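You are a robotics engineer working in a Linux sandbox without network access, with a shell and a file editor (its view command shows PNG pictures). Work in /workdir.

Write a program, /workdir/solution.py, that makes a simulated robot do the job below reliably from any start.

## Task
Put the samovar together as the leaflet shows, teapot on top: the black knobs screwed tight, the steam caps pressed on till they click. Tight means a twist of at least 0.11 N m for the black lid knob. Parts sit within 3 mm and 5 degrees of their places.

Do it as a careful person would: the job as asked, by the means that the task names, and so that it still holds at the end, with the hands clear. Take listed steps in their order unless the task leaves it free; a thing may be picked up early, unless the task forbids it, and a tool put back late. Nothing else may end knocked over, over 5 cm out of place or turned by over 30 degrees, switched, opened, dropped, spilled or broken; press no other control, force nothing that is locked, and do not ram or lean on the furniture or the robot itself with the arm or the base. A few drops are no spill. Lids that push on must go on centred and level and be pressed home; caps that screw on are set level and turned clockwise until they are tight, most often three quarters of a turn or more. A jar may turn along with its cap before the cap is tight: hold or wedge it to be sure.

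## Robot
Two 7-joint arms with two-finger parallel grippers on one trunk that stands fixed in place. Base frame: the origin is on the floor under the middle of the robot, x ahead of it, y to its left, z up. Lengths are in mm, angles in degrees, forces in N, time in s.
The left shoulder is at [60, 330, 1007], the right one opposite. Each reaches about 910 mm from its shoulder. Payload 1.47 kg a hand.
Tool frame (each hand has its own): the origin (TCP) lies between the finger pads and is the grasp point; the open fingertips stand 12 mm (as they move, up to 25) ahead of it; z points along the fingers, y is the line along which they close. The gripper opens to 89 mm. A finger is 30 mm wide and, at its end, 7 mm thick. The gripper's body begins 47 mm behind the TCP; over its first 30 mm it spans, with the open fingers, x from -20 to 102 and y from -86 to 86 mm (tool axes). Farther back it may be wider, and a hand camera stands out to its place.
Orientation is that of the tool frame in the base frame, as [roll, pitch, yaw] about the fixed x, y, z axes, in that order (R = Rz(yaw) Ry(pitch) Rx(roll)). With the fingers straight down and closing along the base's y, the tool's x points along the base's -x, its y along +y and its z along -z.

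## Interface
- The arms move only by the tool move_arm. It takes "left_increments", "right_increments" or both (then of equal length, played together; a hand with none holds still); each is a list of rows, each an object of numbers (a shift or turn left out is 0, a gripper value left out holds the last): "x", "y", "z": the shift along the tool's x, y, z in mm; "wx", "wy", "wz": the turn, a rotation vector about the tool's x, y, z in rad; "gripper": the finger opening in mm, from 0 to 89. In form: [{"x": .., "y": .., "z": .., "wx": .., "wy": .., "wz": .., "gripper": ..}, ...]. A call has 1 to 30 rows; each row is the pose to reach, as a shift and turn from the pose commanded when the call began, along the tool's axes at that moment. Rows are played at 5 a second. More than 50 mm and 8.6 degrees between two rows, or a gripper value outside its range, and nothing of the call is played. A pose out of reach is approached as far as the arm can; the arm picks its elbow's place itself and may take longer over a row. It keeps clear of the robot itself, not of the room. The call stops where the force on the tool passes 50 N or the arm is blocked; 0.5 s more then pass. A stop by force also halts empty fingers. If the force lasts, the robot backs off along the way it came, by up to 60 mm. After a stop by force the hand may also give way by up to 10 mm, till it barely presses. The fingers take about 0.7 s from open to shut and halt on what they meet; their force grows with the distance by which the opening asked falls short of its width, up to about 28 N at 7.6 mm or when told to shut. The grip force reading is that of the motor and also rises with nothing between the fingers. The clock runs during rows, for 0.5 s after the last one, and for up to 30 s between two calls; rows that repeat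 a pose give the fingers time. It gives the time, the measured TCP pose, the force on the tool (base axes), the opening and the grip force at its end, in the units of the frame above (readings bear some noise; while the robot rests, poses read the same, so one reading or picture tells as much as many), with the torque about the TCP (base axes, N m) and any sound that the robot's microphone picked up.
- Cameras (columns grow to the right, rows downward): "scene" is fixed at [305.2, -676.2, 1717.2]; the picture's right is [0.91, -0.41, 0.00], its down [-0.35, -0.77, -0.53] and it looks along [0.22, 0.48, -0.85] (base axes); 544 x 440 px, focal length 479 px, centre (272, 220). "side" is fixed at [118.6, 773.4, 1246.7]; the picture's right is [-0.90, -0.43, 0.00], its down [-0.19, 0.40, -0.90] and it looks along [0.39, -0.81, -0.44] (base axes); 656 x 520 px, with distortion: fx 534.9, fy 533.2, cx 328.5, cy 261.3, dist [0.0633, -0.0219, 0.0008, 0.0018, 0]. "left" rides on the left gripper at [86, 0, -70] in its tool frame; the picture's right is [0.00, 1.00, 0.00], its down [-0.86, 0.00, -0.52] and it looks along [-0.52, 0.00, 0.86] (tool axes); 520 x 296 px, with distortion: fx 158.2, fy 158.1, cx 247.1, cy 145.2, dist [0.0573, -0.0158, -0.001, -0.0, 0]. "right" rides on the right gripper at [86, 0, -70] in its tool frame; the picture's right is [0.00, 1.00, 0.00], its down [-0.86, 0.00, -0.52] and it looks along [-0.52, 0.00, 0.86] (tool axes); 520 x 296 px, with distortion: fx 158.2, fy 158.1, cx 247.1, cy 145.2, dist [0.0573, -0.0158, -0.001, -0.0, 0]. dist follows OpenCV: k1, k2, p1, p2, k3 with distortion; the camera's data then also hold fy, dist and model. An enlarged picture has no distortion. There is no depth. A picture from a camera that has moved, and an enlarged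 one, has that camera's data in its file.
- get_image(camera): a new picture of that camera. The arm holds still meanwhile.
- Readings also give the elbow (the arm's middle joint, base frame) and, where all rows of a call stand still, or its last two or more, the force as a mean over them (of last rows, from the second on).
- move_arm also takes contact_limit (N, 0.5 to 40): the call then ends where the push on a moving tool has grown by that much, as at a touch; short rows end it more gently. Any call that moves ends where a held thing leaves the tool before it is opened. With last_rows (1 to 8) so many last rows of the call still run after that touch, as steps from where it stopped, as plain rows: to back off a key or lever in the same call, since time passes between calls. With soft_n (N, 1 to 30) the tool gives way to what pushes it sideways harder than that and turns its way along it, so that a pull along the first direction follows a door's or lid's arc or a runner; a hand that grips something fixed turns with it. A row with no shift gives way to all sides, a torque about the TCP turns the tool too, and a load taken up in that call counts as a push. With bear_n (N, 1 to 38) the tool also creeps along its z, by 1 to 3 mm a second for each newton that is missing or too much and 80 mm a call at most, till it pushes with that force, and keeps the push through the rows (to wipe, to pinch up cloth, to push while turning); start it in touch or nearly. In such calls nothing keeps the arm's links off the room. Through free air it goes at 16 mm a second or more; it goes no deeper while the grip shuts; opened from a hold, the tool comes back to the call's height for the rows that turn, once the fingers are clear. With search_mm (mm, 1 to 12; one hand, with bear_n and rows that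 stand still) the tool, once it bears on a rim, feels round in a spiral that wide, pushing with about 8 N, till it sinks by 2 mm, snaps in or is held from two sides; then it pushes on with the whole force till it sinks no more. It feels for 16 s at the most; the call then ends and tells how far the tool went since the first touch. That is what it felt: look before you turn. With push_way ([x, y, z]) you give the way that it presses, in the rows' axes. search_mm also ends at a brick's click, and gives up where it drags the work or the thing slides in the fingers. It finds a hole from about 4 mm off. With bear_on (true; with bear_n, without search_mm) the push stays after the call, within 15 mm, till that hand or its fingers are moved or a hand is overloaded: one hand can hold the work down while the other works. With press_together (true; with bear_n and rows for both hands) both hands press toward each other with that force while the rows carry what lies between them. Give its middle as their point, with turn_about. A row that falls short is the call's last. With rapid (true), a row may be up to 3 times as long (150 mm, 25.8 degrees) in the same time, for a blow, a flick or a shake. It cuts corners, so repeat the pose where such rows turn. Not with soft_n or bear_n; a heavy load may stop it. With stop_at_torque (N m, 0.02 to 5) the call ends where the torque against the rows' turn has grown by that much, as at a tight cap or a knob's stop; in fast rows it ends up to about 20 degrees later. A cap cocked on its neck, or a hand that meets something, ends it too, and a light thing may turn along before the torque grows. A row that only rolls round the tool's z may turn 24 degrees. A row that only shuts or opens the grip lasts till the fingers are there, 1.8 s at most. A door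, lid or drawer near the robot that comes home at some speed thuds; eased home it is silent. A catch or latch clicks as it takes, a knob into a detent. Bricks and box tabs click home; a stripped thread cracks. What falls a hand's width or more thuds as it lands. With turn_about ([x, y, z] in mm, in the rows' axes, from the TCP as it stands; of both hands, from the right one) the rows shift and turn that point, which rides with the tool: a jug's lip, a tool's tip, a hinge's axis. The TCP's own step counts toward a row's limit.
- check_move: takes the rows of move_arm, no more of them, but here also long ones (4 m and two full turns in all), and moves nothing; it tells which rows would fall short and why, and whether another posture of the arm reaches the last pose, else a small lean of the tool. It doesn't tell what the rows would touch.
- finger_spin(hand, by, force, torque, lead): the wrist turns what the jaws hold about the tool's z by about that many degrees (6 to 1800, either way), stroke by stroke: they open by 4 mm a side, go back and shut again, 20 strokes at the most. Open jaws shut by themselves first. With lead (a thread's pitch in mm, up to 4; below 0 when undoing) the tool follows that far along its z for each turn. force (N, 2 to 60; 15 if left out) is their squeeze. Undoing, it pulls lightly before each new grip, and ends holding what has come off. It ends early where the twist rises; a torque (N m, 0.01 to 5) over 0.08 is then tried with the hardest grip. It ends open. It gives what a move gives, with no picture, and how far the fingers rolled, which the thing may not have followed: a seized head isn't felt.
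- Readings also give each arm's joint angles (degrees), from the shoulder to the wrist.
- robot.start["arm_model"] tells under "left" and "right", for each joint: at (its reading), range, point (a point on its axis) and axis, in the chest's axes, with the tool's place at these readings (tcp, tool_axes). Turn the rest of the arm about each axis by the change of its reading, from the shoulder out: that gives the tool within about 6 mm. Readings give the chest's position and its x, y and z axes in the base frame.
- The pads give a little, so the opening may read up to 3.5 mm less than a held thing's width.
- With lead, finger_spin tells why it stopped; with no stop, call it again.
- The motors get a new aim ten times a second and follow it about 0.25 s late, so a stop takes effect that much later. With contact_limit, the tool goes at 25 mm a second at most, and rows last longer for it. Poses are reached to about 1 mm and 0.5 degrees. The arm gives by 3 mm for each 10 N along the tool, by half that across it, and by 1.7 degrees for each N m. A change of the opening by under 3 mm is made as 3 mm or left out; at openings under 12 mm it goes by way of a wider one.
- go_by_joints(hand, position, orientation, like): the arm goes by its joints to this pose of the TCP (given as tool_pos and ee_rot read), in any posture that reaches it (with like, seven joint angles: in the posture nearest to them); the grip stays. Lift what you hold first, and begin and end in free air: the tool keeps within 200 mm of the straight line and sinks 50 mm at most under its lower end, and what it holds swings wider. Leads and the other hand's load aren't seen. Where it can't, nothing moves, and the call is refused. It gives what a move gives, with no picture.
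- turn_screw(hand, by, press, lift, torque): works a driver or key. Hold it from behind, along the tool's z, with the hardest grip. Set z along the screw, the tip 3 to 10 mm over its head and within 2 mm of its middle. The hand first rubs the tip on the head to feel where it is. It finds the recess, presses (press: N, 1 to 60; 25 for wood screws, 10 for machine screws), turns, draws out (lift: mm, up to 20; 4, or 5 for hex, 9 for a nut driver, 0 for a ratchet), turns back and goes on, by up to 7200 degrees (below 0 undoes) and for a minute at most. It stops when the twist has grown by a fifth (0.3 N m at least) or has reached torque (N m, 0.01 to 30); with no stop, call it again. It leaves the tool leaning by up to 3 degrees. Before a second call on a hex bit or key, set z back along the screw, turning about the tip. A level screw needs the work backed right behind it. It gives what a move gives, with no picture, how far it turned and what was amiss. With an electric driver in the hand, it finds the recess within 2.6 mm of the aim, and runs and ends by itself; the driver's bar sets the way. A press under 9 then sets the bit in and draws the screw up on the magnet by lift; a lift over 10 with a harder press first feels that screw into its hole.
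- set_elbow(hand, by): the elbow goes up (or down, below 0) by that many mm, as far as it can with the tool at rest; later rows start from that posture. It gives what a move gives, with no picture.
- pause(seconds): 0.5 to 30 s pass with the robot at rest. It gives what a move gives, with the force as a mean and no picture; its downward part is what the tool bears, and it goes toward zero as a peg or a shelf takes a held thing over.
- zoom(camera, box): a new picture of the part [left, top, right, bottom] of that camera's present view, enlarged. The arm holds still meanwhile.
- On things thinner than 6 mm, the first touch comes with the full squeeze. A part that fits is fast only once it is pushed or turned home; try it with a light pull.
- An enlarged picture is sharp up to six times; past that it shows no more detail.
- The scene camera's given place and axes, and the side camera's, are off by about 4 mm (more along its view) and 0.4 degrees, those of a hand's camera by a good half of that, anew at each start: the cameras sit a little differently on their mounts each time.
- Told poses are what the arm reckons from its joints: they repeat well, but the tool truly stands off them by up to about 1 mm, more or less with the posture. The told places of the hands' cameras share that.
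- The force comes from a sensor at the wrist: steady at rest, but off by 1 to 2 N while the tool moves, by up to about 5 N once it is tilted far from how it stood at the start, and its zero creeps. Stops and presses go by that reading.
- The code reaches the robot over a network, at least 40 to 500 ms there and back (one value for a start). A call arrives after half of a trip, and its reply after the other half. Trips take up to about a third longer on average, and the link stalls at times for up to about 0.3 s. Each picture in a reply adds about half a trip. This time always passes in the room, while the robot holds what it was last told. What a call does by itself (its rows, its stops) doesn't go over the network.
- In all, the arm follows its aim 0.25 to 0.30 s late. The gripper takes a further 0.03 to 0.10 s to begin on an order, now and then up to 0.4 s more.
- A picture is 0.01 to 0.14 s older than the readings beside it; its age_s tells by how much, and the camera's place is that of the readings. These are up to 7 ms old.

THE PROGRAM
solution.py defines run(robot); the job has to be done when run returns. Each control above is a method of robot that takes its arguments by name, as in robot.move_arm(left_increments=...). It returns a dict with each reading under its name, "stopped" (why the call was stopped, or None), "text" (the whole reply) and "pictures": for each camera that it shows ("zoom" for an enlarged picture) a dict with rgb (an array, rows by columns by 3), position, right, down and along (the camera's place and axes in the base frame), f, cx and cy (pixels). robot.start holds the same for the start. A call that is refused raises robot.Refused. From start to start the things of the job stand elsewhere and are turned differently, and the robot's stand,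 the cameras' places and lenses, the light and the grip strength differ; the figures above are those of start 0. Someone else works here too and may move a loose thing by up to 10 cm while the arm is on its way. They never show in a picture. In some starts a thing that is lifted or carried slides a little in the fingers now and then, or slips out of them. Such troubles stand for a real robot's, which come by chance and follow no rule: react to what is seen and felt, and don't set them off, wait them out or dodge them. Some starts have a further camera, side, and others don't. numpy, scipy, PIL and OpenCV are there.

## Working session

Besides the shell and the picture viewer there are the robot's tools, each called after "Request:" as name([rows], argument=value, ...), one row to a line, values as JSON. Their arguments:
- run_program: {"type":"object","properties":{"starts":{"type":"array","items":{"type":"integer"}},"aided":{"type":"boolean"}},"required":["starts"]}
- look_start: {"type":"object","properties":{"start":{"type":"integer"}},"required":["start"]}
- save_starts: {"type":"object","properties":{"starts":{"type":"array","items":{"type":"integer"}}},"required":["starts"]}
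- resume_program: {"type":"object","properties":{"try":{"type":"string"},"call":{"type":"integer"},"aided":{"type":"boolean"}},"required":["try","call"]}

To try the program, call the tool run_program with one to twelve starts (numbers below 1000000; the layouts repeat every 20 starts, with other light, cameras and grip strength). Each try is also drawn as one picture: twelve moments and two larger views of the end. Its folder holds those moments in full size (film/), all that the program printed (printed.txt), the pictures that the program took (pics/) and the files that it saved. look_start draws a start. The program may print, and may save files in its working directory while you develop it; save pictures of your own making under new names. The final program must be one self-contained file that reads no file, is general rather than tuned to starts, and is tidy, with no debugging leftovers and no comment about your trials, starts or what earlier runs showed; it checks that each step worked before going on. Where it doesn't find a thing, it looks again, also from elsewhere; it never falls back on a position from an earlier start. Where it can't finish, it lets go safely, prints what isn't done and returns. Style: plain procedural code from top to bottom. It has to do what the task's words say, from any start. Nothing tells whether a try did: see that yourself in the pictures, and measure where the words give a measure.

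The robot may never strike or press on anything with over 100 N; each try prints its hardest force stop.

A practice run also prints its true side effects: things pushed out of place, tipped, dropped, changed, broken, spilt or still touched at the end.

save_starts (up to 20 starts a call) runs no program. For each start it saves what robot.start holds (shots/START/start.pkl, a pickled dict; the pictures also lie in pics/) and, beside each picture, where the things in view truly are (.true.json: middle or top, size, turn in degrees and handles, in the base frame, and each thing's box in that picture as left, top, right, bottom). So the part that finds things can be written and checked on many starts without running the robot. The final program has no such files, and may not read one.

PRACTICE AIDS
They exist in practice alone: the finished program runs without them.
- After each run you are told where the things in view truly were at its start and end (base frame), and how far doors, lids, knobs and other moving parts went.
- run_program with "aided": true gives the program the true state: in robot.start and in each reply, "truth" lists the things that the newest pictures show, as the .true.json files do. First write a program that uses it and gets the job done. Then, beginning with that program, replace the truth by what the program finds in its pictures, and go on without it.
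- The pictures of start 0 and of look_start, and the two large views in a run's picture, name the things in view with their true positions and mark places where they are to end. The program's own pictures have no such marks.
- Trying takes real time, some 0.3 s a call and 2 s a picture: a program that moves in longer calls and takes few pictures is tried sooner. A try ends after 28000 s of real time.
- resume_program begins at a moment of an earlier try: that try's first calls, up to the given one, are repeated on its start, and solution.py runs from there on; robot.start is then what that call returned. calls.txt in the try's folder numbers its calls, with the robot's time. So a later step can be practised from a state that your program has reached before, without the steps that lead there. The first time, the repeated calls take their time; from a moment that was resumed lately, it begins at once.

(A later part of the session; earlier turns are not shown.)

Request:
run_program(starts=[80,81,82,83,84,85,86,87,88,89,90,91])

```text
start 80: the program ran to its end; ended at 1375 s after 666 calls; force stops 0; side effects: none; picture: runs/027_start80/film.png
truly, at the start (base frame, mm): ash pan middle [677.0, -276.0, 749.0], turned 72.0 degrees; samovar tap plug middle [504.0, 86.0, 769.0], turned 126.0 degrees; copper fire tube middle [814.0, 159.0, 812.0], turned 115.0 degrees; charcoal basket middle [776.0, 19.0, 796.0], turned -9.0 degrees; brass samovar lid middle [647.0, 170.0, 755.0], turned -104.0 degrees; brass teapot crown middle [586.0, 333.0, 765.0], turned -65.0 degrees; green teapot middle [503.0, -442.0, 771.0], turned -6.0 degrees; tea strainer middle [537.0, -336.0, 762.0], turned -159.0 degrees; green teapot lid middle [562.0, -548.0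, 755.0], turned 47.0 degrees; black lid knob middle [423.0, -130.0, 753.0], turned -43.0 degrees; black lid knob middle [478.0, 157.0, 753.0], turned -10.0 degrees; copper steam cap middle [456.0, 403.0, 748.0], turned 154.0 degrees; copper steam cap middle [460.0, 338.0, 748.0], turned -59.0 degrees; brass samovar boiler middle [608.0, -60.0, 827.0], turned -90.0 degrees
truly, at the end (base frame, mm): ash pan middle [646.0, -95.0, 762.0], turned -90.0 degrees; samovar tap plug middle [537.0, -60.0, 845.0], turned 90.0 degrees; copper fire tube middle [645.0, -60.0, 882.0], turned 74.0 degrees; charcoal basket middle [644.0, -60.0, 911.0], turned -46.0 degrees; brass samovar lid middle [645.0, -60.0, 923.0], turned -89.0 degrees; brass teapot crown middle [644.0, -60.0, 963.0], turned -161.0 degrees; green teapot middle [643.0, -60.0, 1005.0], turned -90.0 degrees; tea strainer middle [644.0, -60.0, 1025.0], turned -76.0 degrees; green teapot lid middle [644.0, -61.0, 1055.0], turned 21.0 degrees; black lid knob middle [645.0, -108.0, 933.0], turned 117.0 degrees; black lid knob middle [644.0, -12.0, 933.0], turned 87.0 degrees; copper steam cap middle [597.0, -61.0, 927.0], turned -34.0 degrees; copper steam cap middle [693.0, -60.0, 927.0], turned -142.0 degrees
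Trouble with the lid knob: stopped in row 6 (right hand): the held thing left the tool
Trouble with the lid knob: it is not where it was
Trouble with the teapot: stopped in row 10 (right hand): the held thing left the tool
Trouble with the teapot: it is not where it was
Done: the samovar is put together.

start 81: the program ran to its end; ended at 1192 s after 515 calls; force stops 0; side effects: none; picture: runs/027_start81/film.png
truly, at the start (base frame, mm): ash pan middle [585.0, -435.0, 749.0], turned 107.0 degrees; samovar tap plug middle [666.0, -87.0, 769.0], turned 86.0 degrees; copper fire tube middle [708.0, 126.0, 812.0], turned -171.0 degrees; charcoal basket middle [453.0, 340.0, 796.0], turned 76.0 degrees; brass samovar lid middle [467.0, 156.0, 755.0], turned 74.0 degrees; brass teapot crown middle [648.0, 386.0, 765.0], turned -127.0 degrees; green teapot middle [466.0, -313.0, 771.0], turned -102.0 degrees; tea strainer middle [361.0, -502.0, 762.0], turned 40.0 degrees; green teapot lid middle [327.0, -327.0, 755.0], turned -152.0 degrees; black lid knob middle [397.0, -201.0, 753.0], turned 180.0 degrees; black lid knob middle [368.0, 24.0, 753.0], turned -179.0 degrees; copper steam cap middle [343.0, 209.0, 748.0], turned -80.0 degrees; copper steam cap middle [380.0, 291.0, 748.0], turned 68.0 degrees; brass samovar boiler middle [508.0, -60.0, 827.0], turned -90.0 degrees
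truly, at the end (base frame, mm): ash pan middle [545.0, -94.0, 762.0], turned -90.0 degrees; samovar tap plug middle [437.0, -60.0, 845.0], turned -90.0 degrees; copper fire tube middle [546.0, -60.0, 883.0], turned 122.0 degrees; charcoal basket middle [546.0, -61.0, 911.0], turned 28.0 degrees; brass samovar lid middle [546.0, -60.0, 923.0], turned 90.0 degrees; brass teapot crown middle [546.0, -61.0, 963.0], turned -180.0 degrees; green teapot middle [546.0, -61.0, 1005.0], turned -89.0 degrees; tea strainer middle [546.0, -61.0, 1025.0], turned -68.0 degrees; green teapot lid middle [546.0, -62.0, 1055.0], turned -5.0 degrees; black lid knob middle [546.0, -108.0, 933.0], turned 91.0 degrees; black lid knob middle [546.0, -12.0, 933.0], turned -117.0 degrees; copper steam cap middle [594.0, -60.0, 927.0], turned -177.0 degrees; copper steam cap middle [498.0, -61.0, 927.0], turned -104.0 degrees
Done: the samovar is put together.

start 82: the program ran to its end; ended at 1103 s after 538 calls; force stops 0; side effects: none; picture: runs/027_start82/film.png
truly, at the start (base frame, mm): ash pan middle [510.0, -173.0, 749.0], turned -81.0 degrees; samovar tap plug middle [444.0, -397.0, 769.0], turned -26.0 degrees; copper fire tube middle [313.0, 331.0, 812.0], turned -76.0 degrees; charcoal basket middle [681.0, 127.0, 796.0], turned 132.0 degrees; brass samovar lid middle [507.0, 252.0, 755.0], turned 17.0 degrees; brass teapot crown middle [488.0, 516.0, 765.0], turned -90.0 degrees; green teapot middle [337.0, -267.0, 771.0], turned 0.0 degrees; tea strainer middle [500.0, -328.0, 762.0], turned -82.0 degrees; green teapot lid middle [282.0, -32.0, 755.0], turned -87.0 degrees; black lid knob middle [283.0, 188.0, 753.0], turned -175.0 degrees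; black lid knob middle [356.0, 434.0, 753.0], turned 7.0 degrees; copper steam cap middle [395.0, 234.0, 748.0], turned 43.0 degrees; copper steam cap middle [664.0, 315.0, 748.0], turned 50.0 degrees; brass samovar boiler middle [458.0, 40.0, 827.0], turned -90.0 degrees; samovar leaflet middle [694.0, -290.0, 873.0], turned -90.0 degrees
truly, at the end (base frame, mm): ash pan middle [495.0, 6.0, 762.0], turned -90.0 degrees; samovar tap plug middle [387.0, 40.0, 845.0], turned -89.0 degrees; copper fire tube middle [495.0, 41.0, 883.0], turned -58.0 degrees; charcoal basket middle [495.0, 40.0, 911.0], turned 142.0 degrees; brass samovar lid middle [494.0, 40.0, 923.0], turned -91.0 degrees; brass teapot crown middle [494.0, 40.0, 963.0], turned 113.0 degrees; green teapot middle [494.0, 40.0, 1005.0], turned -91.0 degrees; tea strainer middle [495.0, 40.0, 1025.0], turned -101.0 degrees; green teapot lid middle [495.0, 40.0, 1055.0], turned 144.0 degrees; black lid knob middle [495.0, 88.0, 933.0], turned -49.0 degrees; black lid knob middle [494.0, -8.0, 933.0], turned -99.0 degrees; copper steam cap middle [542.0, 40.0, 927.0], turned 47.0 degrees; copper steam cap middle [446.0, 41.0, 927.0], turned -145.0 degrees; foil-wrapped kebab middle [285.0, -850.0, 755.0], turned -6.0 degrees
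Trouble with the teapot: stopped in row 3 (left hand): the held thing left the tool
Done: the samovar is put together.

start 83: the program ran to its end; ended at 1150 s after 521 calls; force stops 0; side effects: none; picture: runs/027_start83/film.png
truly, at the start (base frame, mm): ash pan middle [480.0, -336.0, 749.0], turned 170.0 degrees; samovar tap plug middle [502.0, -451.0, 769.0], turned 29.0 degrees; copper fire tube middle [525.0, 389.0, 812.0], turned -17.0 degrees; charcoal basket middle [669.0, 134.0, 796.0], turned 70.0 degrees; brass samovar lid middle [356.0, 197.0, 755.0], turned -88.0 degrees; brass teapot crown middle [621.0, 290.0, 765.0], turned 11.0 degrees; green teapot middle [306.0, -420.0, 771.0], turned 40.0 degrees; tea strainer middle [441.0, -520.0, 762.0], turned -7.0 degrees; green teapot lid middle [299.0, -101.0, 755.0], turned -2.0 degrees; black lid knob middle [664.0, 64.0, 753.0], turned -133.0 degrees; black lid knob middle [573.0, 194.0, 753.0], turned 113.0 degrees; copper steam cap middle [601.0, 365.0, 748.0], turned -99.0 degrees; copper steam cap middle [272.0, 35.0, 748.0], turned 14.0 degrees; brass samovar boiler middle [458.0, -60.0, 827.0], turned -90.0 degrees; samovar leaflet middle [694.0, -390.0, 873.0], turned -90.0 degrees
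truly, at the end (base frame, mm): ash pan middle [495.0, -95.0, 762.0], turned -90.0 degrees; samovar tap plug middle [387.0, -60.0, 845.0], turned -91.0 degrees; copper fire tube middle [495.0, -60.0, 882.0], turned -12.0 degrees; charcoal basket middle [496.0, -60.0, 911.0], turned 31.0 degrees; brass samovar lid middle [495.0, -59.0, 923.0], turned -90.0 degrees; brass teapot crown middle [497.0, -60.0, 963.0], turned 19.0 degrees; green teapot middle [496.0, -59.0, 1005.0], turned -89.0 degrees; tea strainer middle [497.0, -60.0, 1025.0], turned 83.0 degrees; green teapot lid middle [497.0, -60.0, 1055.0], turned -150.0 degrees; black lid knob middle [496.0, -11.0, 933.0], turned -148.0 degrees; black lid knob middle [495.0, -107.0, 933.0], turned 20.0 degrees; copper steam cap middle [543.0, -60.0, 927.0], turned -17.0 degrees; copper steam cap middle [447.0, -59.0, 927.0], turned -172.0 degrees
Done: the samovar is put together.

start 84: the program ran to its end; ended at 1504 s after 560 calls; force stops 0; side effects: none; picture: runs/027_start84/film.png
truly, at the start (base frame, mm): ash pan middle [549.0, -111.0, 749.0], turned -62.0 degrees; samovar tap plug middle [317.0, 35.0, 769.0], turned 50.0 degrees; copper fire tube middle [604.0, 305.0, 812.0], turned -66.0 degrees; charcoal basket middle [604.0, 226.0, 796.0], turned 1.0 degrees; brass samovar lid middle [395.0, 288.0, 755.0], turned 93.0 degrees; brass teapot crown middle [486.0, 505.0, 765.0], turned -2.0 degrees; green teapot middle [502.0, -341.0, 771.0], turned -153.0 degrees; tea strainer middle [328.0, -179.0, 762.0], turned 160.0 degrees; green teapot lid middle [689.0, 116.0, 755.0], turned -114.0 degrees; black lid knob middle [573.0, 405.0, 753.0], turned 10.0 degrees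; black lid knob middle [297.0, -82.0, 753.0], turned -18.0 degrees; copper steam cap middle [327.0, 434.0, 748.0], turned 135.0 degrees; copper steam cap middle [341.0, 145.0, 748.0], turned 19.0 degrees; brass samovar boiler middle [508.0, 90.0, 827.0], turned -90.0 degrees
truly, at the end (base frame, mm): ash pan middle [545.0, 55.0, 762.0], turned -90.0 degrees; samovar tap plug middle [437.0, 90.0, 845.0], turned 89.0 degrees; copper fire tube middle [546.0, 90.0, 883.0], turned -73.0 degrees; charcoal basket middle [547.0, 90.0, 911.0], turned -14.0 degrees; brass samovar lid middle [546.0, 90.0, 923.0], turned -90.0 degrees; brass teapot crown middle [547.0, 91.0, 963.0], turned -155.0 degrees; green teapot middle [782.0, 0.0, 771.0], turned -154.0 degrees; tea strainer middle [328.0, -179.0, 762.0], turned 160.0 degrees; green teapot lid middle [689.0, 116.0, 755.0], turned -114.0 degrees; black lid knob middle [546.0, 138.0, 933.0], turned 111.0 degrees; black lid knob middle [547.0, 42.0, 933.0], turned -134.0 degrees; copper steam cap middle [594.0, 90.0, 927.0], turned 112.0 degrees; copper steam cap middle [498.0, 90.0, 927.0], turned -153.0 degrees; foil-wrapped kebab middle [335.0, -800.0, 755.0], turned -6.0 degrees
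Trouble with the teapot: no hand can take it as it lies and bring it to its place
Trouble with the teapot: no hand can take it as it lies and bring it to its place
Trouble with the teapot: no hand can take it as it lies and bring it to its place
Trouble with the teapot: no hand can take it as it lies and bring it to its place
Trouble with the teapot: no hand can take it as it lies and bring it to its place
Trouble with the teapot: no hand can take it as it lies and bring it to its place
Trouble with the teapot: no hand can take it as it lies and bring it to its place
Not done: teapot, tea strainer, teapot lid

start 85: the program ran to its end; ended at 2263 s after 815 calls; force stops 0; side effects: sv pot on the floor; picture: runs/027_start85/film.png
truly, at the start (base frame, mm): ash pan middle [560.0, -260.0, 749.0], turned -96.0 degrees; samovar tap plug middle [356.0, 137.0, 769.0], turned 40.0 degrees; copper fire tube middle [546.0, 332.0, 812.0], turned -97.0 degrees; charcoal basket middle [350.0, 330.0, 796.0], turned -82.0 degrees; brass samovar lid middle [507.0, 205.0, 755.0], turned -115.0 degrees; brass teapot crown middle [524.0, 500.0, 765.0], turned -177.0 degrees; green teapot middle [411.0, -321.0, 771.0], turned -87.0 degrees; tea strainer middle [541.0, -391.0, 762.0], turned -65.0 degrees; green teapot lid middle [320.0, -284.0, 755.0], turned 0.0 degrees; black lid knob middle [362.0, -66.0, 753.0], turned -2.0 degrees; black lid knob middle [425.0, 410.0, 753.0], turned -79.0 degrees; copper steam cap middle [313.0, 278.0, 748.0], turned 54.0 degrees; copper steam cap middle [304.0, 385.0, 748.0], turned 11.0 degrees; brass samovar boiler middle [508.0, -10.0, 827.0], turned -90.0 degrees; samovar leaflet middle [722.0, -341.0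, 873.0], turned -87.0 degrees
truly, at the end (base frame, mm): ash pan middle [546.0, -45.0, 762.0], turned -90.0 degrees; samovar tap plug middle [437.0, -10.0, 845.0], turned -90.0 degrees; copper fire tube middle [545.0, -9.0, 883.0], turned -160.0 degrees; charcoal basket middle [546.0, -10.0, 911.0], turned 107.0 degrees; brass samovar lid middle [546.0, -10.0, 923.0], turned 91.0 degrees; brass teapot crown middle [547.0, -10.0, 963.0], turned 56.0 degrees; green teapot middle [-164.0, -298.0, 31.0], turned 106.0 degrees; tea strainer middle [542.0, -550.0, 762.0], turned -66.0 degrees; green teapot lid middle [320.0, -284.0, 755.0], turned 0.0 degrees; black lid knob middle [547.0, -58.0, 933.0], turned -156.0 degrees; black lid knob middle [545.0, 38.0, 933.0], turned 25.0 degrees; copper steam cap middle [594.0, -9.0, 927.0], turned -172.0 degrees; copper steam cap middle [498.0, -11.0, 927.0], turned -173.0 degrees; foil-wrapped kebab middle [335.0, -900.0, 755.0], turned -6.0 degrees
Trouble with the teapot: stopped in row 5 (right hand): the held thing left the tool
Trouble with the teapot: it is not where it was
Trouble with the teapot: it is not where it was
Trouble with the teapot: it is not where it was
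Trouble with the teapot: it is not where it was
Trouble with the teapot: it is not where it was
Trouble with the teapot: it is not where it was
Not done: teapot, tea strainer, teapot lid

start 86: the program ran to its end; ended at 992 s after 507 calls; force stops 0; side effects: none; picture: runs/027_start86/film.png
truly, at the start (base frame, mm): ash pan middle [580.0, -234.0, 749.0], turned -89.0 degrees; samovar tap plug middle [508.0, -128.0, 769.0], turned 96.0 degrees; copper fire tube middle [653.0, 217.0, 812.0], turned 113.0 degrees; charcoal basket middle [467.0, 344.0, 796.0], turned 100.0 degrees; brass samovar lid middle [491.0, 223.0, 755.0], turned 1.0 degrees; brass teapot crown middle [591.0, 374.0, 765.0], turned -38.0 degrees; green teapot middle [448.0, -283.0, 771.0], turned 120.0 degrees; tea strainer middle [518.0, -426.0, 762.0], turned 135.0 degrees; green teapot lid middle [347.0, 123.0, 755.0], turned -109.0 degrees; black lid knob middle [378.0, 505.0, 753.0], turned 90.0 degrees; black lid knob middle [471.0, 419.0, 753.0], turned 72.0 degrees; copper steam cap middle [430.0, 455.0, 748.0], turned -94.0 degrees; copper steam cap middle [564.0, 506.0, 748.0], turned -102.0 degrees; brass samovar boiler middle [508.0, 40.0, 827.0], turned -90.0 degrees; samovar leaflet middle [743.0, -287.0, 873.0], turned -89.0 degrees
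truly, at the end (base frame, mm): ash pan middle [545.0, 6.0, 762.0], turned -90.0 degrees; samovar tap plug middle [437.0, 40.0, 845.0], turned -90.0 degrees; copper fire tube middle [545.0, 40.0, 882.0], turned -178.0 degrees; charcoal basket middle [546.0, 40.0, 911.0], turned 33.0 degrees; brass samovar lid middle [545.0, 39.0, 923.0], turned -89.0 degrees; brass teapot crown middle [546.0, 40.0, 963.0], turned -39.0 degrees; green teapot middle [546.0, 41.0, 1005.0], turned -89.0 degrees; tea strainer middle [546.0, 40.0, 1025.0], turned -179.0 degrees; green teapot lid middle [546.0, 40.0, 1055.0], turned 140.0 degrees; black lid knob middle [546.0, -9.0, 933.0], turned 8.0 degrees; black lid knob middle [544.0, 87.0, 933.0], turned 176.0 degrees; copper steam cap middle [593.0, 40.0, 927.0], turned 177.0 degrees; copper steam cap middle [497.0, 38.0, 927.0], turned 98.0 degrees; foil-wrapped kebab middle [335.0, -850.0, 755.0], turned -6.0 degrees
Done: the samovar is put together.

start 87: the program ran to its end; ended at 1209 s after 585 calls; force stops 0; side effects: none; picture: runs/027_start87/film.png
truly, at the start (base frame, mm): ash pan middle [421.0, -353.0, 749.0], turned 92.0 degrees; samovar tap plug middle [345.0, -197.0, 769.0], turned 115.0 degrees; copper fire tube middle [629.0, 64.0, 812.0], turned -144.0 degrees; charcoal basket middle [522.0, 168.0, 796.0], turned 101.0 degrees; brass samovar lid middle [276.0, 212.0, 755.0], turned 158.0 degrees; brass teapot crown middle [396.0, 379.0, 765.0], turned -37.0 degrees; green teapot middle [303.0, -376.0, 771.0], turned 94.0 degrees; tea strainer middle [239.0, -235.0, 762.0], turned 58.0 degrees; green teapot lid middle [476.0, -174.0, 755.0], turned 87.0 degrees; black lid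 knob middle [401.0, 149.0, 753.0], turned 145.0 degrees; black lid knob middle [219.0, -43.0, 753.0], turned 101.0 degrees; copper steam cap middle [212.0, 357.0, 748.0], turned -174.0 degrees; copper steam cap middle [306.0, 325.0, 748.0], turned 111.0 degrees; brass samovar boiler middle [408.0, -10.0, 827.0], turned -90.0 degrees; samovar leaflet middle [639.0, -339.0, 873.0], turned -91.0 degrees
truly, at the end (base frame, mm): ash pan middle [444.0, -45.0, 762.0], turned -90.0 degrees; samovar tap plug middle [337.0, -10.0, 845.0], turned -90.0 degrees; copper fire tube middle [445.0, -10.0, 882.0], turned -134.0 degrees; charcoal basket middle [446.0, -10.0, 911.0], turned 106.0 degrees; brass samovar lid middle [445.0, -10.0, 923.0], turned -91.0 degrees; brass teapot crown middle [446.0, -11.0, 963.0], turned -39.0 degrees; green teapot middle [446.0, -10.0, 1005.0], turned -89.0 degrees; tea strainer middle [446.0, -10.0, 1025.0], turned -132.0 degrees; green teapot lid middle [446.0, -10.0, 1055.0], turned -176.0 degrees; black lid knob middle [445.0, 38.0, 933.0], turned 179.0 degrees; black lid knob middle [444.0, -58.0, 933.0], turned -27.0 degrees; copper steam cap middle [397.0, -10.0, 927.0], turned -25.0 degrees; copper steam cap middle [493.0, -10.0, 927.0], turned 142.0 degrees; foil-wrapped kebab middle [235.0, -900.0, 755.0], turned -6.0 degrees
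Trouble with the ash pan: it is not where it was
Trouble with the steam cap: stopped in row 17 (left hand): the held thing left the tool
Done: the samovar is put together.

start 88: the program ran to its end; ended at 1119 s after 542 calls; force stops 0; side effects: none; picture: runs/027_start88/film.png
truly, at the start (base frame, mm): ash pan middle [571.0, -236.0, 749.0], turned -87.0 degrees; samovar tap plug middle [307.0, -52.0, 769.0], turned 48.0 degrees; copper fire tube middle [528.0, 425.0, 812.0], turned -60.0 degrees; charcoal basket middle [766.0, 243.0, 796.0], turned -88.0 degrees; brass samovar lid middle [466.0, 198.0, 755.0], turned 153.0 degrees; brass teapot crown middle [412.0, 416.0, 765.0], turned -125.0 degrees; green teapot middle [409.0, -371.0, 771.0], turned 8.0 degrees; tea strainer middle [561.0, -369.0, 762.0], turned -24.0 degrees; green teapot lid middle [417.0, -177.0, 755.0], turned -80.0 degrees; black lid knob middle [427.0, -286.0, 753.0], turned -85.0 degrees; black lid knob middle [621.0, 251.0, 753.0], turned 123.0 degrees; copper steam cap middle [348.0, 312.0, 748.0], turned 26.0 degrees; copper steam cap middle [302.0, 337.0, 748.0], turned -34.0 degrees; brass samovar boiler middle [508.0, -10.0, 827.0], turned -90.0 degrees; samovar leaflet middle [743.0, -358.0, 873.0], turned -88.0 degrees
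truly, at the end (base frame, mm): ash pan middle [545.0, -45.0, 762.0], turned -90.0 degrees; samovar tap plug middle [437.0, -10.0, 845.0], turned -90.0 degrees; copper fire tube middle [545.0, -10.0, 883.0], turned -123.0 degrees; charcoal basket middle [545.0, -10.0, 911.0], turned -87.0 degrees; brass samovar lid middle [546.0, -10.0, 923.0], turned 91.0 degrees; brass teapot crown middle [546.0, -10.0, 963.0], turned 129.0 degrees; green teapot middle [546.0, -10.0, 1005.0], turned -90.0 degrees; tea strainer middle [545.0, -10.0, 1025.0], turned -2.0 degrees; green teapot lid middle [546.0, -10.0, 1055.0], turned -135.0 degrees; black lid knob middle [547.0, -58.0, 933.0], turned -157.0 degrees; black lid knob middle [545.0, 38.0, 933.0], turned -144.0 degrees; copper steam cap middle [594.0, -9.0, 927.0], turned -99.0 degrees; copper steam cap middle [498.0, -11.0, 927.0], turned 141.0 degrees; foil-wrapped kebab middle [335.0, -900.0, 755.0], turned -6.0 degrees
Trouble with the samovar lid: stopped in row 3 (right hand): the held thing left the tool
Done: the samovar is put together.

start 89: the program ran to its end; ended at 1148 s after 502 calls; force stops 0; side effects: none; picture: runs/027_start89/film.png
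truly, at the start (base frame, mm): ash pan middle [376.0, -136.0, 749.0], turned 105.0 degrees; samovar tap plug middle [642.0, -379.0, 769.0], turned 168.0 degrees; copper fire tube middle [694.0, 168.0, 812.0], turned -66.0 degrees; charcoal basket middle [793.0, -11.0, 796.0], turned -149.0 degrees; brass samovar lid middle [454.0, 118.0, 755.0], turned -93.0 degrees; brass teapot crown middle [530.0, 358.0, 765.0], turned 175.0 degrees; green teapot middle [518.0, -351.0, 771.0], turned -134.0 degrees; tea strainer middle [607.0, -591.0, 762.0], turned 13.0 degrees; green teapot lid middle [383.0, -360.0, 755.0], turned -71.0 degrees; black lid knob middle [419.0, 271.0, 753.0], turned 169.0 degrees; black lid knob middle [756.0, -90.0, 753.0], turned -148.0 degrees; copper steam cap middle [552.0, 184.0, 748.0], turned 120.0 degrees; copper steam cap middle [652.0, 268.0, 748.0], turned -153.0 degrees; brass samovar boiler middle [558.0, -110.0, 827.0], turned -90.0 degrees
truly, at the end (base frame, mm): ash pan middle [595.0, -144.0, 762.0], turned -90.0 degrees; samovar tap plug middle [487.0, -109.0, 845.0], turned 90.0 degrees; copper fire tube middle [595.0, -109.0, 883.0], turned -111.0 degrees; charcoal basket middle [595.0, -109.0, 911.0], turned 136.0 degrees; brass samovar lid middle [594.0, -109.0, 923.0], turned -89.0 degrees; brass teapot crown middle [594.0, -109.0, 963.0], turned 58.0 degrees; green teapot middle [594.0, -109.0, 1005.0], turned -89.0 degrees; tea strainer middle [594.0, -109.0, 1025.0], turned 21.0 degrees; green teapot lid middle [594.0, -109.0, 1055.0], turned -169.0 degrees; black lid knob middle [594.0, -157.0, 933.0], turned -105.0 degrees; black lid knob middle [594.0, -61.0, 933.0], turned 74.0 degrees; copper steam cap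 middle [546.0, -109.0, 927.0], turned -68.0 degrees; copper steam cap middle [642.0, -109.0, 927.0], turned 179.0 degrees
Done: the samovar is put together.

start 90: the program ran to its end; ended at 943 s after 540 calls; force stops 0; side effects: none; picture: runs/027_start90/film.png
truly, at the start (base frame, mm): ash pan middle [498.0, -351.0, 749.0], turned -76.0 degrees; samovar tap plug middle [258.0, -134.0, 769.0], turned -92.0 degrees; copper fire tube middle [313.0, 287.0, 812.0], turned -29.0 degrees; charcoal basket middle [295.0, 147.0, 796.0], turned -86.0 degrees; brass samovar lid middle [420.0, 120.0, 755.0], turned -90.0 degrees; brass teapot crown middle [555.0, 344.0, 765.0], turned -156.0 degrees; green teapot middle [332.0, -417.0, 771.0], turned 27.0 degrees; tea strainer middle [508.0, -505.0, 762.0], turned 32.0 degrees; green teapot lid middle [423.0, -214.0, 755.0], turned 66.0 degrees; black lid knob middle [454.0, 220.0, 753.0], turned -111.0 degrees; black lid knob middle [576.0, 194.0, 753.0], turned 98.0 degrees; copper steam cap middle [323.0, 207.0, 748.0], turned -80.0 degrees; copper steam cap middle [317.0, 23.0, 748.0], turned 126.0 degrees; brass samovar boiler middle [458.0, -60.0, 827.0], turned -90.0 degrees; samovar leaflet middle [692.0, -277.0, 873.0], turned -91.0 degrees
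truly, at the end (base frame, mm): ash pan middle [495.0, -95.0, 762.0], turned -90.0 degrees; samovar tap plug middle [387.0, -60.0, 845.0], turned -91.0 degrees; copper fire tube middle [495.0, -60.0, 883.0], turned 107.0 degrees; charcoal basket middle [496.0, -60.0, 911.0], turned 147.0 degrees; brass samovar lid middle [495.0, -61.0, 923.0], turned -90.0 degrees; brass teapot crown middle [496.0, -61.0, 963.0], turned 80.0 degrees; green teapot middle [496.0, -61.0, 1005.0], turned -89.0 degrees; tea strainer middle [496.0, -61.0, 1025.0], turned 127.0 degrees; green teapot lid middle [495.0, -61.0, 1055.0], turned 44.0 degrees; black lid knob middle [495.0, -109.0, 933.0], turned 126.0 degrees; black lid knob middle [495.0, -13.0, 933.0], turned -168.0 degrees; copper steam cap middle [447.0, -61.0, 927.0], turned 127.0 degrees; copper steam cap middle [543.0, -60.0, 927.0], turned 106.0 degrees
Done: the samovar is put together.

start 91: the program ran to its end; ended at 1023 s after 548 calls; force stops 0; side effects: none; picture: runs/027_start91/film.png
truly, at the start (base frame, mm): ash pan middle [383.0, -258.0, 749.0], turned -124.0 degrees; samovar tap plug middle [254.0, -2.0, 769.0], turned 126.0 degrees; copper fire tube middle [422.0, 276.0, 812.0], turned -88.0 degrees; charcoal basket middle [212.0, 149.0, 796.0], turned -51.0 degrees; brass samovar lid middle [300.0, 410.0, 755.0], turned 115.0 degrees; brass teapot crown middle [623.0, 84.0, 765.0], turned -53.0 degrees; green teapot middle [355.0, -444.0, 771.0], turned -75.0 degrees; tea strainer middle [477.0, -526.0, 762.0], turned 0.0 degrees; green teapot lid middle [611.0, -104.0, 755.0], turned 141.0 degrees; black lid knob middle [322.0, 226.0, 753.0], turned -153.0 degrees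; black lid knob middle [391.0, 199.0, 753.0], turned -54.0 degrees; copper steam cap middle [214.0, -152.0, 748.0], turned -51.0 degrees; copper steam cap middle [530.0, 131.0, 748.0], turned 77.0 degrees; brass samovar boiler middle [408.0, -60.0, 827.0], turned -90.0 degrees; samovar leaflet middle [646.0, -410.0, 873.0], turned -89.0 degrees
truly, at the end (base frame, mm): ash pan middle [445.0, -95.0, 762.0], turned -90.0 degrees; samovar tap plug middle [337.0, -60.0, 845.0], turned 89.0 degrees; copper fire tube middle [445.0, -60.0, 883.0], turned -95.0 degrees; charcoal basket middle [445.0, -60.0, 911.0], turned 63.0 degrees; brass samovar lid middle [446.0, -60.0, 923.0], turned 92.0 degrees; brass teapot crown middle [446.0, -60.0, 963.0], turned -51.0 degrees; green teapot middle [446.0, -60.0, 1005.0], turned -90.0 degrees; tea strainer middle [446.0, -61.0, 1025.0], turned 83.0 degrees; green teapot lid middle [446.0, -60.0, 1055.0], turned -162.0 degrees; black lid knob middle [448.0, -108.0, 933.0], turned 24.0 degrees; black lid knob middle [445.0, -12.0, 933.0], turned 68.0 degrees; copper steam cap middle [398.0, -62.0, 927.0], turned 148.0 degrees; copper steam cap middle [494.0, -58.0, 927.0], turned 79.0 degrees
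Trouble with the ash pan: stopped in row 4 (right hand): the held thing left the tool
Done: the samovar is put together.
```

```bash
cd /workdir; grep -n "STEP\|Trouble\|look_for teapot " runs/027_start84/log.txt | cut -c1-190 | head -40; echo; grep -n "STEP\|Trouble\|look_for teapot \|held thing" runs/027_start85/log.txt | cut -c1-190 | head -32
```

```text
7:  look_for teapot 8 False [502.9 -341.5 739.5 | az 26.7 lean 0.0] L0 4s
13:  look_for teapot lid 8 False [689.3 116.2 739.5 | az -4.0 lean 0.0] L0 3s
22:  look_for teapot 2 False [501.5 -341.7 739.5 | az 26.4 lean 0.0] L0 1s
25:STEP plug final  right [317.3 35.9 799.1 | az 140.8 lean 0.0] [437.6 90.5 874.7 | az 179.7 lean 0.0] [-38.  10.  45. 113. -16.  72. -30.] real 270
35:STEP teapot relay  left [500.6 -340.7 820.1 | az -48.6 lean 32.0] [780.6 -0.7 820.1 | az -48.6 lean 32.0] [-44. -19.  -5. 114.  -2.  85.   1.] real 307
41:STEP pan relay  right [547.8 -107.1 768.5 | az -62.0 lean 12.0] [545.0 -75.3 768.5 | az -90.3 lean 12.0] [-88. -22.  30. 114.  11.  86. -11.] real 361
47:STEP pan final  right [545.3 -144.6 767.4 | az 89.8 lean 62.0] [545.2 -10.3 780.6 | az 89.7 lean 62.0] [-18.  31.  44. 116. -16.  37. 124.] real 391
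59:STEP tube final  left [604.3 306.1 877.2 | az 8.0 lean 0.0] [545.3 89.3 947.2 | az 0.4 lean 0.0] [-101.  -26.   39.  113.   16.   87.  -15.] real 433
69:STEP basket final  left [602.3 225.5 868.7 | az 15.0 lean 8.0] [543.8 89.5 983.7 | az 0.4 lean 8.0] [-29.  27.  68.  94. -25.  77.  44.] real 489
79:STEP lid final  left [395.2 288.0 776.1 | az 62.9 lean 0.0] [546.3 89.0 944.1 | az -119.6 lean 0.0] [-82. -18. 101. 102.  16.  67.  16.] real 551
89:STEP knob final  left [302.7 -77.5 775.9 | az 34.0 lean 0.0] [546.4 34.1 954.4 | az -89.6 lean 0.0] [-21.  22.  57.  95. -19.  74. -80.] real 616
104:STEP knob final  left [580.3 405.1 775.9 | az -4.0 lean 0.0] [546.9 144.4 954.4 | az 90.0 lean 0.0] [-102.  -31.  118.   87.   28.   79.  -94.] real 922
120:STEP cap final  left [343.9 145.8 769.4 | az 8.0 lean 8.0] [492.8 88.9 947.9 | az -165.2 lean 8.0] [  6.   8.  16. 101.  -2.  71. 127.] real 1261
132:STEP cap final  left [329.9 436.1 769.4 | az 22.0 lean 8.0] [595.3 89.9 947.9 | az 0.8 lean 8.0] [  43.   -0.  -11.  114.   -7.   61. -129.] real 1334
143:STEP crown final  left [486.2 505.6 790.3 | az 4.0 lean 0.0] [545.9 90.3 988.3 | az -149.3 lean 0.0] [26. 33. -5. 66.  5. 89. 21.] real 1386
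153:Trouble with the teapot: no hand can take it as it lies and bring it to its place
158:Trouble with the teapot: no hand can take it as it lies and bring it to its place
162:Trouble with the teapot: no hand can take it as it lies and bring it to its place
166:Trouble with the teapot: no hand can take it as it lies and bring it to its place
171:Trouble with the teapot: no hand can take it as it lies and bring it to its place
175:Trouble with the teapot: no hand can take it as it lies and bring it to its place
179:Trouble with the teapot: no hand can take it as it lies and bring it to its place

9:  look_for teapot 8 False [411.2 -321.4 739.9 | az 93.1 lean 0.0] L0 1s
15:  look_for teapot lid 8 False [320.0 -283.3 739.9 | az 0.0 lean 0.0] L0 1s
24:  look_for teapot 2 False [410.3 -321.7 739.9 | az 92.9 lean 0.0] L0 3s
27:STEP plug final  left [356.1 137.1 799.5 | az -48.6 lean 0.0] [437.2 -9.9 875.1 | az -179.9 lean 0.0] [-44. -19.  -4. 114.  -2.  85.   1.] real 261
37:STEP strainer relay  right [541.5 -390.4 797.8 | az 8.0 lean 0.0] [541.5 -550.4 797.8 | az 8.0 lean 0.0] [-45. -19.  -4. 114.  -1.  85.   1.] real 299
43:STEP teapot relay  right [410.0 -321.4 819.2 | az -42.1 lean 16.0] [330.0 -441.4 819.2 | az -42.1 lean 16.0] [-33.  20.  10. 113.  -5.  47. -29.] real 331
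49:STEP pan final  right [553.2 -324.0 767.8 | az 83.8 lean 62.0] [545.3 -109.0 781.0 | az 90.1 lean 62.0] [-28. -11.   2. 146.   6.  61.  13.] real 356
61:STEP tube final  left [544.3 332.0 879.5 | az 4.0 lean 8.0] [544.4 -8.9 949.5 | az -59.4 lean 8.0] [-43. -19.  -5. 114.  -2.  85.   2.] real 393
71:STEP basket final  left [352.8 330.2 869.1 | az 7.0 lean 8.0] [542.0 -11.2 984.1 | az -164.4 lean 8.0] [  2.  18.  36.  93.  -8.  64. -19.] real 453
81:STEP lid final  right [507.3 204.7 776.5 | az 155.1 lean 0.0] [544.5 -9.1 944.5 | az 0.6 lean 0.0] [-45. -19.  -4. 114.  -1.  85.   1.] real 507
91:STEP knob final  left [432.7 409.9 776.3 | az -4.0 lean 0.0] [544.6 46.0 954.8 | az 90.5 lean 0.0] [-30. -20. -16. 114.  -5.  85.   5.] real 582
104:STEP knob final  right [364.2 -58.6 776.3 | az 75.0 lean 0.0] [544.1 -64.2 954.8 | az -90.0 lean 0.0] [ -8. -23. -33. 114. -12.  86.  12.] real 864
119:STEP cap final  left [314.0 279.8 771.2 | az -131.0 lean 16.0] [592.1 -7.5 949.7 | az 1.2 lean 16.0] [-13. -22. -29. 114. -10.  86.  10.] real 1201
130:STEP cap final  left [305.2 385.4 771.2 | az 7.0 lean 16.0] [495.8 -9.8 949.7 | az -178.9 lean 16.0] [ 46.  19. -11.  93.  -7.  56.  40.] real 1292
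141:STEP crown final  left [524.1 500.0 790.7 | az 8.0 lean 0.0] [545.4 -8.8 988.7 | az -118.8 lean 0.0] [  68.    5.  -27.  110.   -9.   54. -132.] real 1353
151:STEP teapot final  right [329.8 -443.6 817.8 | az 92.9 lean 8.0] [546.4 -12.1 1051.8 | az 90.6 lean 8.0] [  2. -27. -40. 114. -17.  87.  16.] real 1404
156:    #442 t1066 move_arm right n20 {} p[370.4, -342.2, 943.6] F[0.4, 0.7, 0.4] T[-0.12, 0.03, 0.0] o0.0 g20.9 stopped in row 5 (right hand): the held thing left the tool 
157:Trouble with the teapot: stopped in row 5 (right hand): the held thing left the tool
161:  look_for teapot 8 True NONE 0s
164:  look_for teapot 16 True NONE 0s
167:  look_for teapot 24 True NONE 0s
170:STEP teapot final seated right [329.8 -443.6 817.8 | az 92.9 lean 8.0] [546.4 -12.1 1051.8 | az 90.6 lean 8.0] [-17.   6.  26. 103.  39.  72. -97.] real 1697
173:Trouble with the teapot: it is not where it was
176:  look_for teapot 8 True NONE 0s
179:  look_for teapot 16 True NONE 0s
183:STEP teapot final  right [435.7 -122.7 1076.9 | az 31.0 lean 32.1] [544.1 -10.8 1051.8 | az 30.6 lean 8.0] [-18.   6.  27. 103.  39.  72. -97.] real 1855
186:Trouble with the teapot: it is not where it was
189:  look_for teapot 8 True NONE 0s
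193:STEP teapot relay  left [430.5 -88.6 1095.7 | az -60.9 lean 84.5] [323.5 -44.0 814.6 | az -150.0 lean 25.7] [-96. -24.  35. 114.  14.  87. -13.] real 1948
196:Trouble with the teapot: it is not where it was
200:  look_for teapot 8 True NONE 0s
203:  look_for teapot 16 True NONE 0s
```

```bash
cd /workdir && sed -n '/STEP knob/,/state 6/p' runs/027_start80/log.txt | cut -c1-200 | head -40; echo; sed -n '/state 10/,/state 11/p' runs/027_start80/log.txt | cut -c1-200 | head -40
```

```text
STEP knob final  right [432.9 -129.0 778.4 | az -0.0 lean 8.0] [645.3 -117.1 956.9 | az -89.7 lean 8.0] [-94. -24.  34. 114.  13.  86. -13.] real 521
  fit34 #204 locate knob share 0.90 d[ 0.38  0.32 -0.28  0.    0.    0.  ] -> [423.7 -128.7 740.9 | az 0.0 lean 0.0]
    #206 t444 move_arm right n2 {'contact_limit': 3} p[433.7, -129.0, 777.7] F[-0.1, 0.1, 0.2] T[-0.02, 0.0, -0.01] o38.8 g0.0  
  fit35 #209 check_hold knob share 0.75 d[-0.9   0.18 -0.81 -0.07  0.19 -0.06] -> [422.7 -128.5 785.5 | az -0.1 lean 0.1]
    #210 t450 move_arm right n19 {} p[464.2, -141.1, 885.9] F[0.3, 0.0, -0.2] T[0.02, 0.04, -0.01] o0.0 g22.3 stopped in row 6 (right hand): the held thing left the tool 
Trouble with the lid knob: stopped in row 6 (right hand): the held thing left the tool
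  recover #210
    #211 t451 pause right n0 {'seconds': 1} p[464.0, -141.1, 885.6] F[0.02, -0.01, -0.02] T[0.01, 0.01, -0.01] o0.0 g22.7  
  look_for knob 8 True [443.5 -134.8 741.2 | az 4.0 lean 0.0] L0 3s
  look_for knob 2 True [444.2 -134.0 741.2 | az 4.0 lean 0.0] L0 1s
  stock37 #235 missing []
STEP knob final  right [446.1 -124.6 778.4 | az 79.0 lean 8.0] [645.3 -117.1 956.9 | az -89.7 lean 8.0] [-74. -31.  98. 116.  20.  71. -59.] real 607
    #238 t511 go_by_joints right n0 {'hand': 'right', 'position': [304.5, -621.0, 1101.6], 'orientation': [179.8, -0.09999999999999377, -49.99999999999999], 'like': [-50, -25, 0, 115, 0, 88, 0]} p[304
  fit38 #241 locate knob share 0.14 d[ 10.05 -20.72   0.03   0.     0.     0.  ] -> [454.3 -154.8 741.2 | az 79.0 lean 0.0]
Trouble with the lid knob: it is not where it was
  recover #241
    #242 t520 pause right n0 {'seconds': 1} p[447.2, -122.0, 815.9] F[0.05, -0.1, -0.03] T[0.0, 0.01, -0.01] o39.2 g0.1  
  look_for knob 8 True [466.1 -46.4 741.2 | az -8.0 lean 0.0] L0 3s
  look_for knob 2 True [465.9 -44.8 741.2 | az -8.0 lean 0.0] L0 1s
  stock40 #266 missing []
STEP knob final  right [462.3 -35.9 778.4 | az 112.0 lean 8.0] [645.3 -117.1 956.9 | az -89.7 lean 8.0] [ -1.  26.  49. 100. -28.  77. -22.] real 667
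  fit41 #271 locate knob share 0.80 d[-0.13 -0.08 -0.16  0.    0.    0.  ] -> [465.8 -44.9 741.0 | az 112.0 lean 0.0]
    #273 t592 move_arm right n2 {'contact_limit': 3} p[462.6, -36.1, 778.9] F[0.0, -0.2, 0.0] T[0.03, 0.02, 0.0] o39.2 g0.1  
  fit42 #276 check_hold knob share 0.80 d[ 0.38 -1.43 -1.16 -0.19 -0.1  -0.02] -> [466.0 -46.3 784.6 | az 112.0 lean 0.2]
  fit43 #280 sight knob share 0.81 d[-0.26  0.48 -0.09  0.    0.    0.26] -> [644.7 -59.0 924.1 | az 0.3 lean 0.0]
  fit44 #281 check_hold knob share 0.82 d[ 0.01 -0.37  0.25  0.11 -0.07  0.06] -> [646.7 -106.9 947.1 | az -89.7 lean 0.4]
    #284 t613 move_arm right n3 {'contact_limit': 4} p[644.6, -117.5, 961.7] F[0.2, -0.1, -0.1] T[0.05, 0.04, 0.03] o22.8 g28.1 stopped in row 3 (right hand): touch 
  caught knob False pull -0.28 lowered 0.0
    #335 t733 move_arm right n12 {'stop_at_torque': 0.06} p[644.5, -117.7, 958.8] F[0.5, -0.4, 1.0] T[0.02, 0.06, -0.04] o22.8 g27.7 stopped in row 7 (right hand): the torque grew by the amount asked 
  tight after 54 calls [0.03 0.04 0.2 ] [-3.4 -0.6  0. ]
  fit45 #342 sight knob share 0.68 d[ 1.67 -0.34 -0.37  0.    0.   -2.62] -> [646.4 -59.4 923.8 | az -2.6 lean 0.0]
    #344 t743 move_arm right n3 {'contact_limit': 10} p[644.4, -117.4, 958.9] F[-0.68, 0.45, 2.07] T[0.05, 0.03, 0.03] o22.8 g28.0  
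  fit46 #346 sight knob share 0.68 d[-0.44 -0.02 -0.39  0.    0.    0.84] -> [645.9 -59.4 923.8 | az 0.8 lean 0.0]
  fit47 #349 seen_pose knob share 0.88 d[ 0.06  0.49  0.4   0.18 -0.11  0.  ] -> [647.0 -106.9 920.1 | az -88.8 lean 0.2]
  fit48 #352 check_plug knob share 0.66 d[ 0.19  1.29 -0.6   0.1   0.19 -0.43] -> [536.8 -58.8 816.2 | az 89.9 lean 0.2]
  == state 6 at call 352
STEP knob final  left [487.1 157.9 778.4 | az 4.0 lean 8.0] [644.7 -1.8 956.9 | az 91.2 lean 8.0] [-68. -20.  14. 114.   5.  85.  -5.] real 946
  fit49 #357 locate knob share 0.87 d[-0.07 -0.41 -0.21  0.    0.    0.  ] -> [477.5 156.8 741.0 | az 4.0 lean 0.0]
    #359 t774 move_arm left n2 {'contact_limit': 3} p[486.8, 158.2, 778.3] F[-0.6, 0.4, 0.2] T[-0.07, -0.06, 0.01] o39.2 g0.1  
  fit50 #362 check_hold knob share 0.80 d[-0.38  0.17 -0.28  0.17 -0.12  0.14] -> [476.9 157.0 785.2 | az 4.2 lean 0.4]

  == state 10 at call 514
STEP teapot final  right [503.8 -441.0 820.4 | az 98.9 lean 16.0] [644.5 -59.4 1054.4 | az 15.4 lean 16.0] [-66. -19.  13. 114.   4.  85.  -4.] real 1396
  fit71 #519 locate teapot share 0.74 d[-0.25  0.86 -0.35  0.    0.    0.11] -> [503.6 -440.5 740.8 | az 174.1 lean 0.0]
    #521 t1078 move_arm right n2 {'contact_limit': 3} p[503.9, -439.9, 820.0] F[0.4, -0.2, -0.5] T[0.03, 0.07, 0.03] o70.8 g0.0  
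  fit72 #524 check_hold teapot share 0.85 d[ 0.18 -1.79 -1.2  -0.78 -0.17 -0.19] -> [504.2 -442.8 784.6 | az 173.9 lean 0.8]
    #525 t1085 move_arm right n20 {} p[521.4, -224.2, 1017.7] F[0.4, -0.2, -0.4] T[0.02, 0.06, 0.01] o0.0 g22.6 stopped in row 10 (right hand): the held thing left the tool {'heard': 'thud'}
Trouble with the teapot: stopped in row 10 (right hand): the held thing left the tool
  recover #525
    #526 t1086 pause right n0 {'seconds': 1} p[521.4, -224.2, 1017.7] F[0.4, -0.13, -0.4] T[0.02, 0.04, 0.02] o0.0 g22.7  
  look_for teapot 8 True [495.7 -269.6 770.2 | az 110.0 lean 66.9] L67 2s
  look_for strainer 8 True [522.4 -356.5 741.2 | az 0.0 lean 0.0] L0 1s
  look_for teapot 2 True [496.9 -270.5 770.1 | az 109.8 lean 66.9] L67 2s
  look_for strainer 2 True [523.0 -356.7 741.2 | az 0.0 lean 0.0] L0 1s
  stock75 #553 missing []
STEP teapot relay  right [438.1 -309.1 801.2 | az 177.1 lean 44.8] [450.3 -292.1 818.1 | az 90.0 lean 37.9] [-40.  17.  47. 108. -22.  74. -26.] real 1500
  fit76 #557 locate teapot share 0.37 d[-6.24 -6.38 -0.12 -0.   -0.   -2.97] -> [490.7 -276.8 770.0 | az 106.8 lean 66.9]
  fit77 #557 true_spin teapot share 0.43 d[ -0.    -0.     0.   -12.85  -7.3    6.32] -> [490.7 -276.8 770.0 | az 114.0 lean 66.9]
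Trouble with the teapot: it is not where it was
  recover #557
    #558 t1164 pause right n0 {'seconds': 1} p[421.2, -358.1, 852.8] F[0.27, 0.04, -0.56] T[0.03, 0.03, 0.04] o88.8 g0.1  
  look_for teapot 8 True [499.9 -266.8 774.4 | az 114.1 lean 74.4] L74 2s
  look_for teapot 2 True [498.3 -268.2 771.8 | az 110.9 lean 70.2] L70 2s
  stock79 #582 missing []
STEP teapot relay  right [437.9 -306.5 799.9 | az -160.7 lean 31.4] [451.2 -290.8 818.0 | az 120.0 lean 41.2] [-67.  20.  86. 117. -28.  78. -20.] real 1575
    #584 t1226 go_by_joints right n0 {'hand': 'right', 'position': [304.7, -620.7, 1101.7], 'orientation': [179.8, 0.0, -49.99999999999999], 'like': [-50, -25, 0, 115, 0, 88, 0]} p[305.1, -620.4, 1102
  fit80 #586 locate teapot share 0.45 d[-4.3  -2.91 -0.41  0.    0.    1.01] -> [494.0 -271.1 771.4 | az 111.9 lean 70.2]
  fit81 #586 true_spin teapot share 0.53 d[  0.     0.     0.   -12.84  -8.32   5.49] -> [494.0 -271.1 771.4 | az 118.2 lean 70.2]
    #588 t1238 move_arm right n3 {'contact_limit': 3} p[433.7, -310.1, 799.5] F[0.3, 0.0, -0.5] T[0.0, 0.01, 0.02] o88.8 g0.1  
  fit82 #591 check_hold teapot share 0.42 d[-0.13 -0.56 -0.61 -0.51  1.48 -0.49] -> [474.6 -283.0 809.6 | az 117.2 lean 68.3]
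  fit83 #591 check_hold teapot share 0.41 d[-0.03 -0.57 -0.59 -0.44  1.46 -0.6 ] -> [474.7 -283.0 809.6 | az 117.1 lean 68.4]
  fit84 #591 check_hold teapot share 0.49 d[-0.29 -1.66 -3.98 -0.45  0.54 -0.56] -> [471.8 -286.1 798.7 | az 115.4 lean 61.2]
  fit85 #591 check_hold teapot share 0.38 d[-0.53  0.22 -2.2   0.07  0.53 -0.58] -> [476.0 -280.8 815.9 | az 119.4 lean 77.4]
  fit86 #591 check_hold teapot share 0.45 d[ 2.66  0.71  0.89  0.64 -0.33 -1.19] -> [470.1 -287.0 795.0 | az 112.9 lean 52.5]
  fit87 #591 check_hold teapot share 0.40 d[ 0.01 -1.89  1.09  1.76 -2.15 -0.24] -> [477.5 -282.0 829.4 | az 123.2 lean 89.4]
  fit88 #595 check_hold teapot share 0.48 d[-0.13 -0.42  0.21 -0.52  0.37 -0.42] -> [449.0 -289.5 786.0 | az 14.6 lean 0.7]
  fit89 #595 check_hold teapot share 0.49 d[-0.14 -0.37  0.06 -0.42  0.3  -0.39] -> [449.0 -289.5 785.8 | az 14.7 lean 0.6]
  fit90 #595 check_hold teapot share 0.84 d[ 2.76 -4.18 -3.38 -1.51 -0.75  0.31] -> [447.7 -286.2 783.0 | az 15.5 lean 6.4]
    #597 t1260 move_arm right n5 {'contact_limit': 2} p[448.0, -285.4, 821.0] F[0.1, 0.2, -2.6] T[-0.01, 0.04, 0.03] o53.6 g27.6 stopped in row 5 (right hand): touch 
  look_for teapot 2 True [450.4 -288.1 741.2 | az 15.0 lean 0.0] L0 2s
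STEP teapot final  right [450.6 -288.4 820.4 | az -60.0 lean 16.0] [644.5 -59.4 1054.4 | az 15.4 lean 16.0] [ 16.  -2.  -4. 124. -10.  70. -34.] real 1653
```

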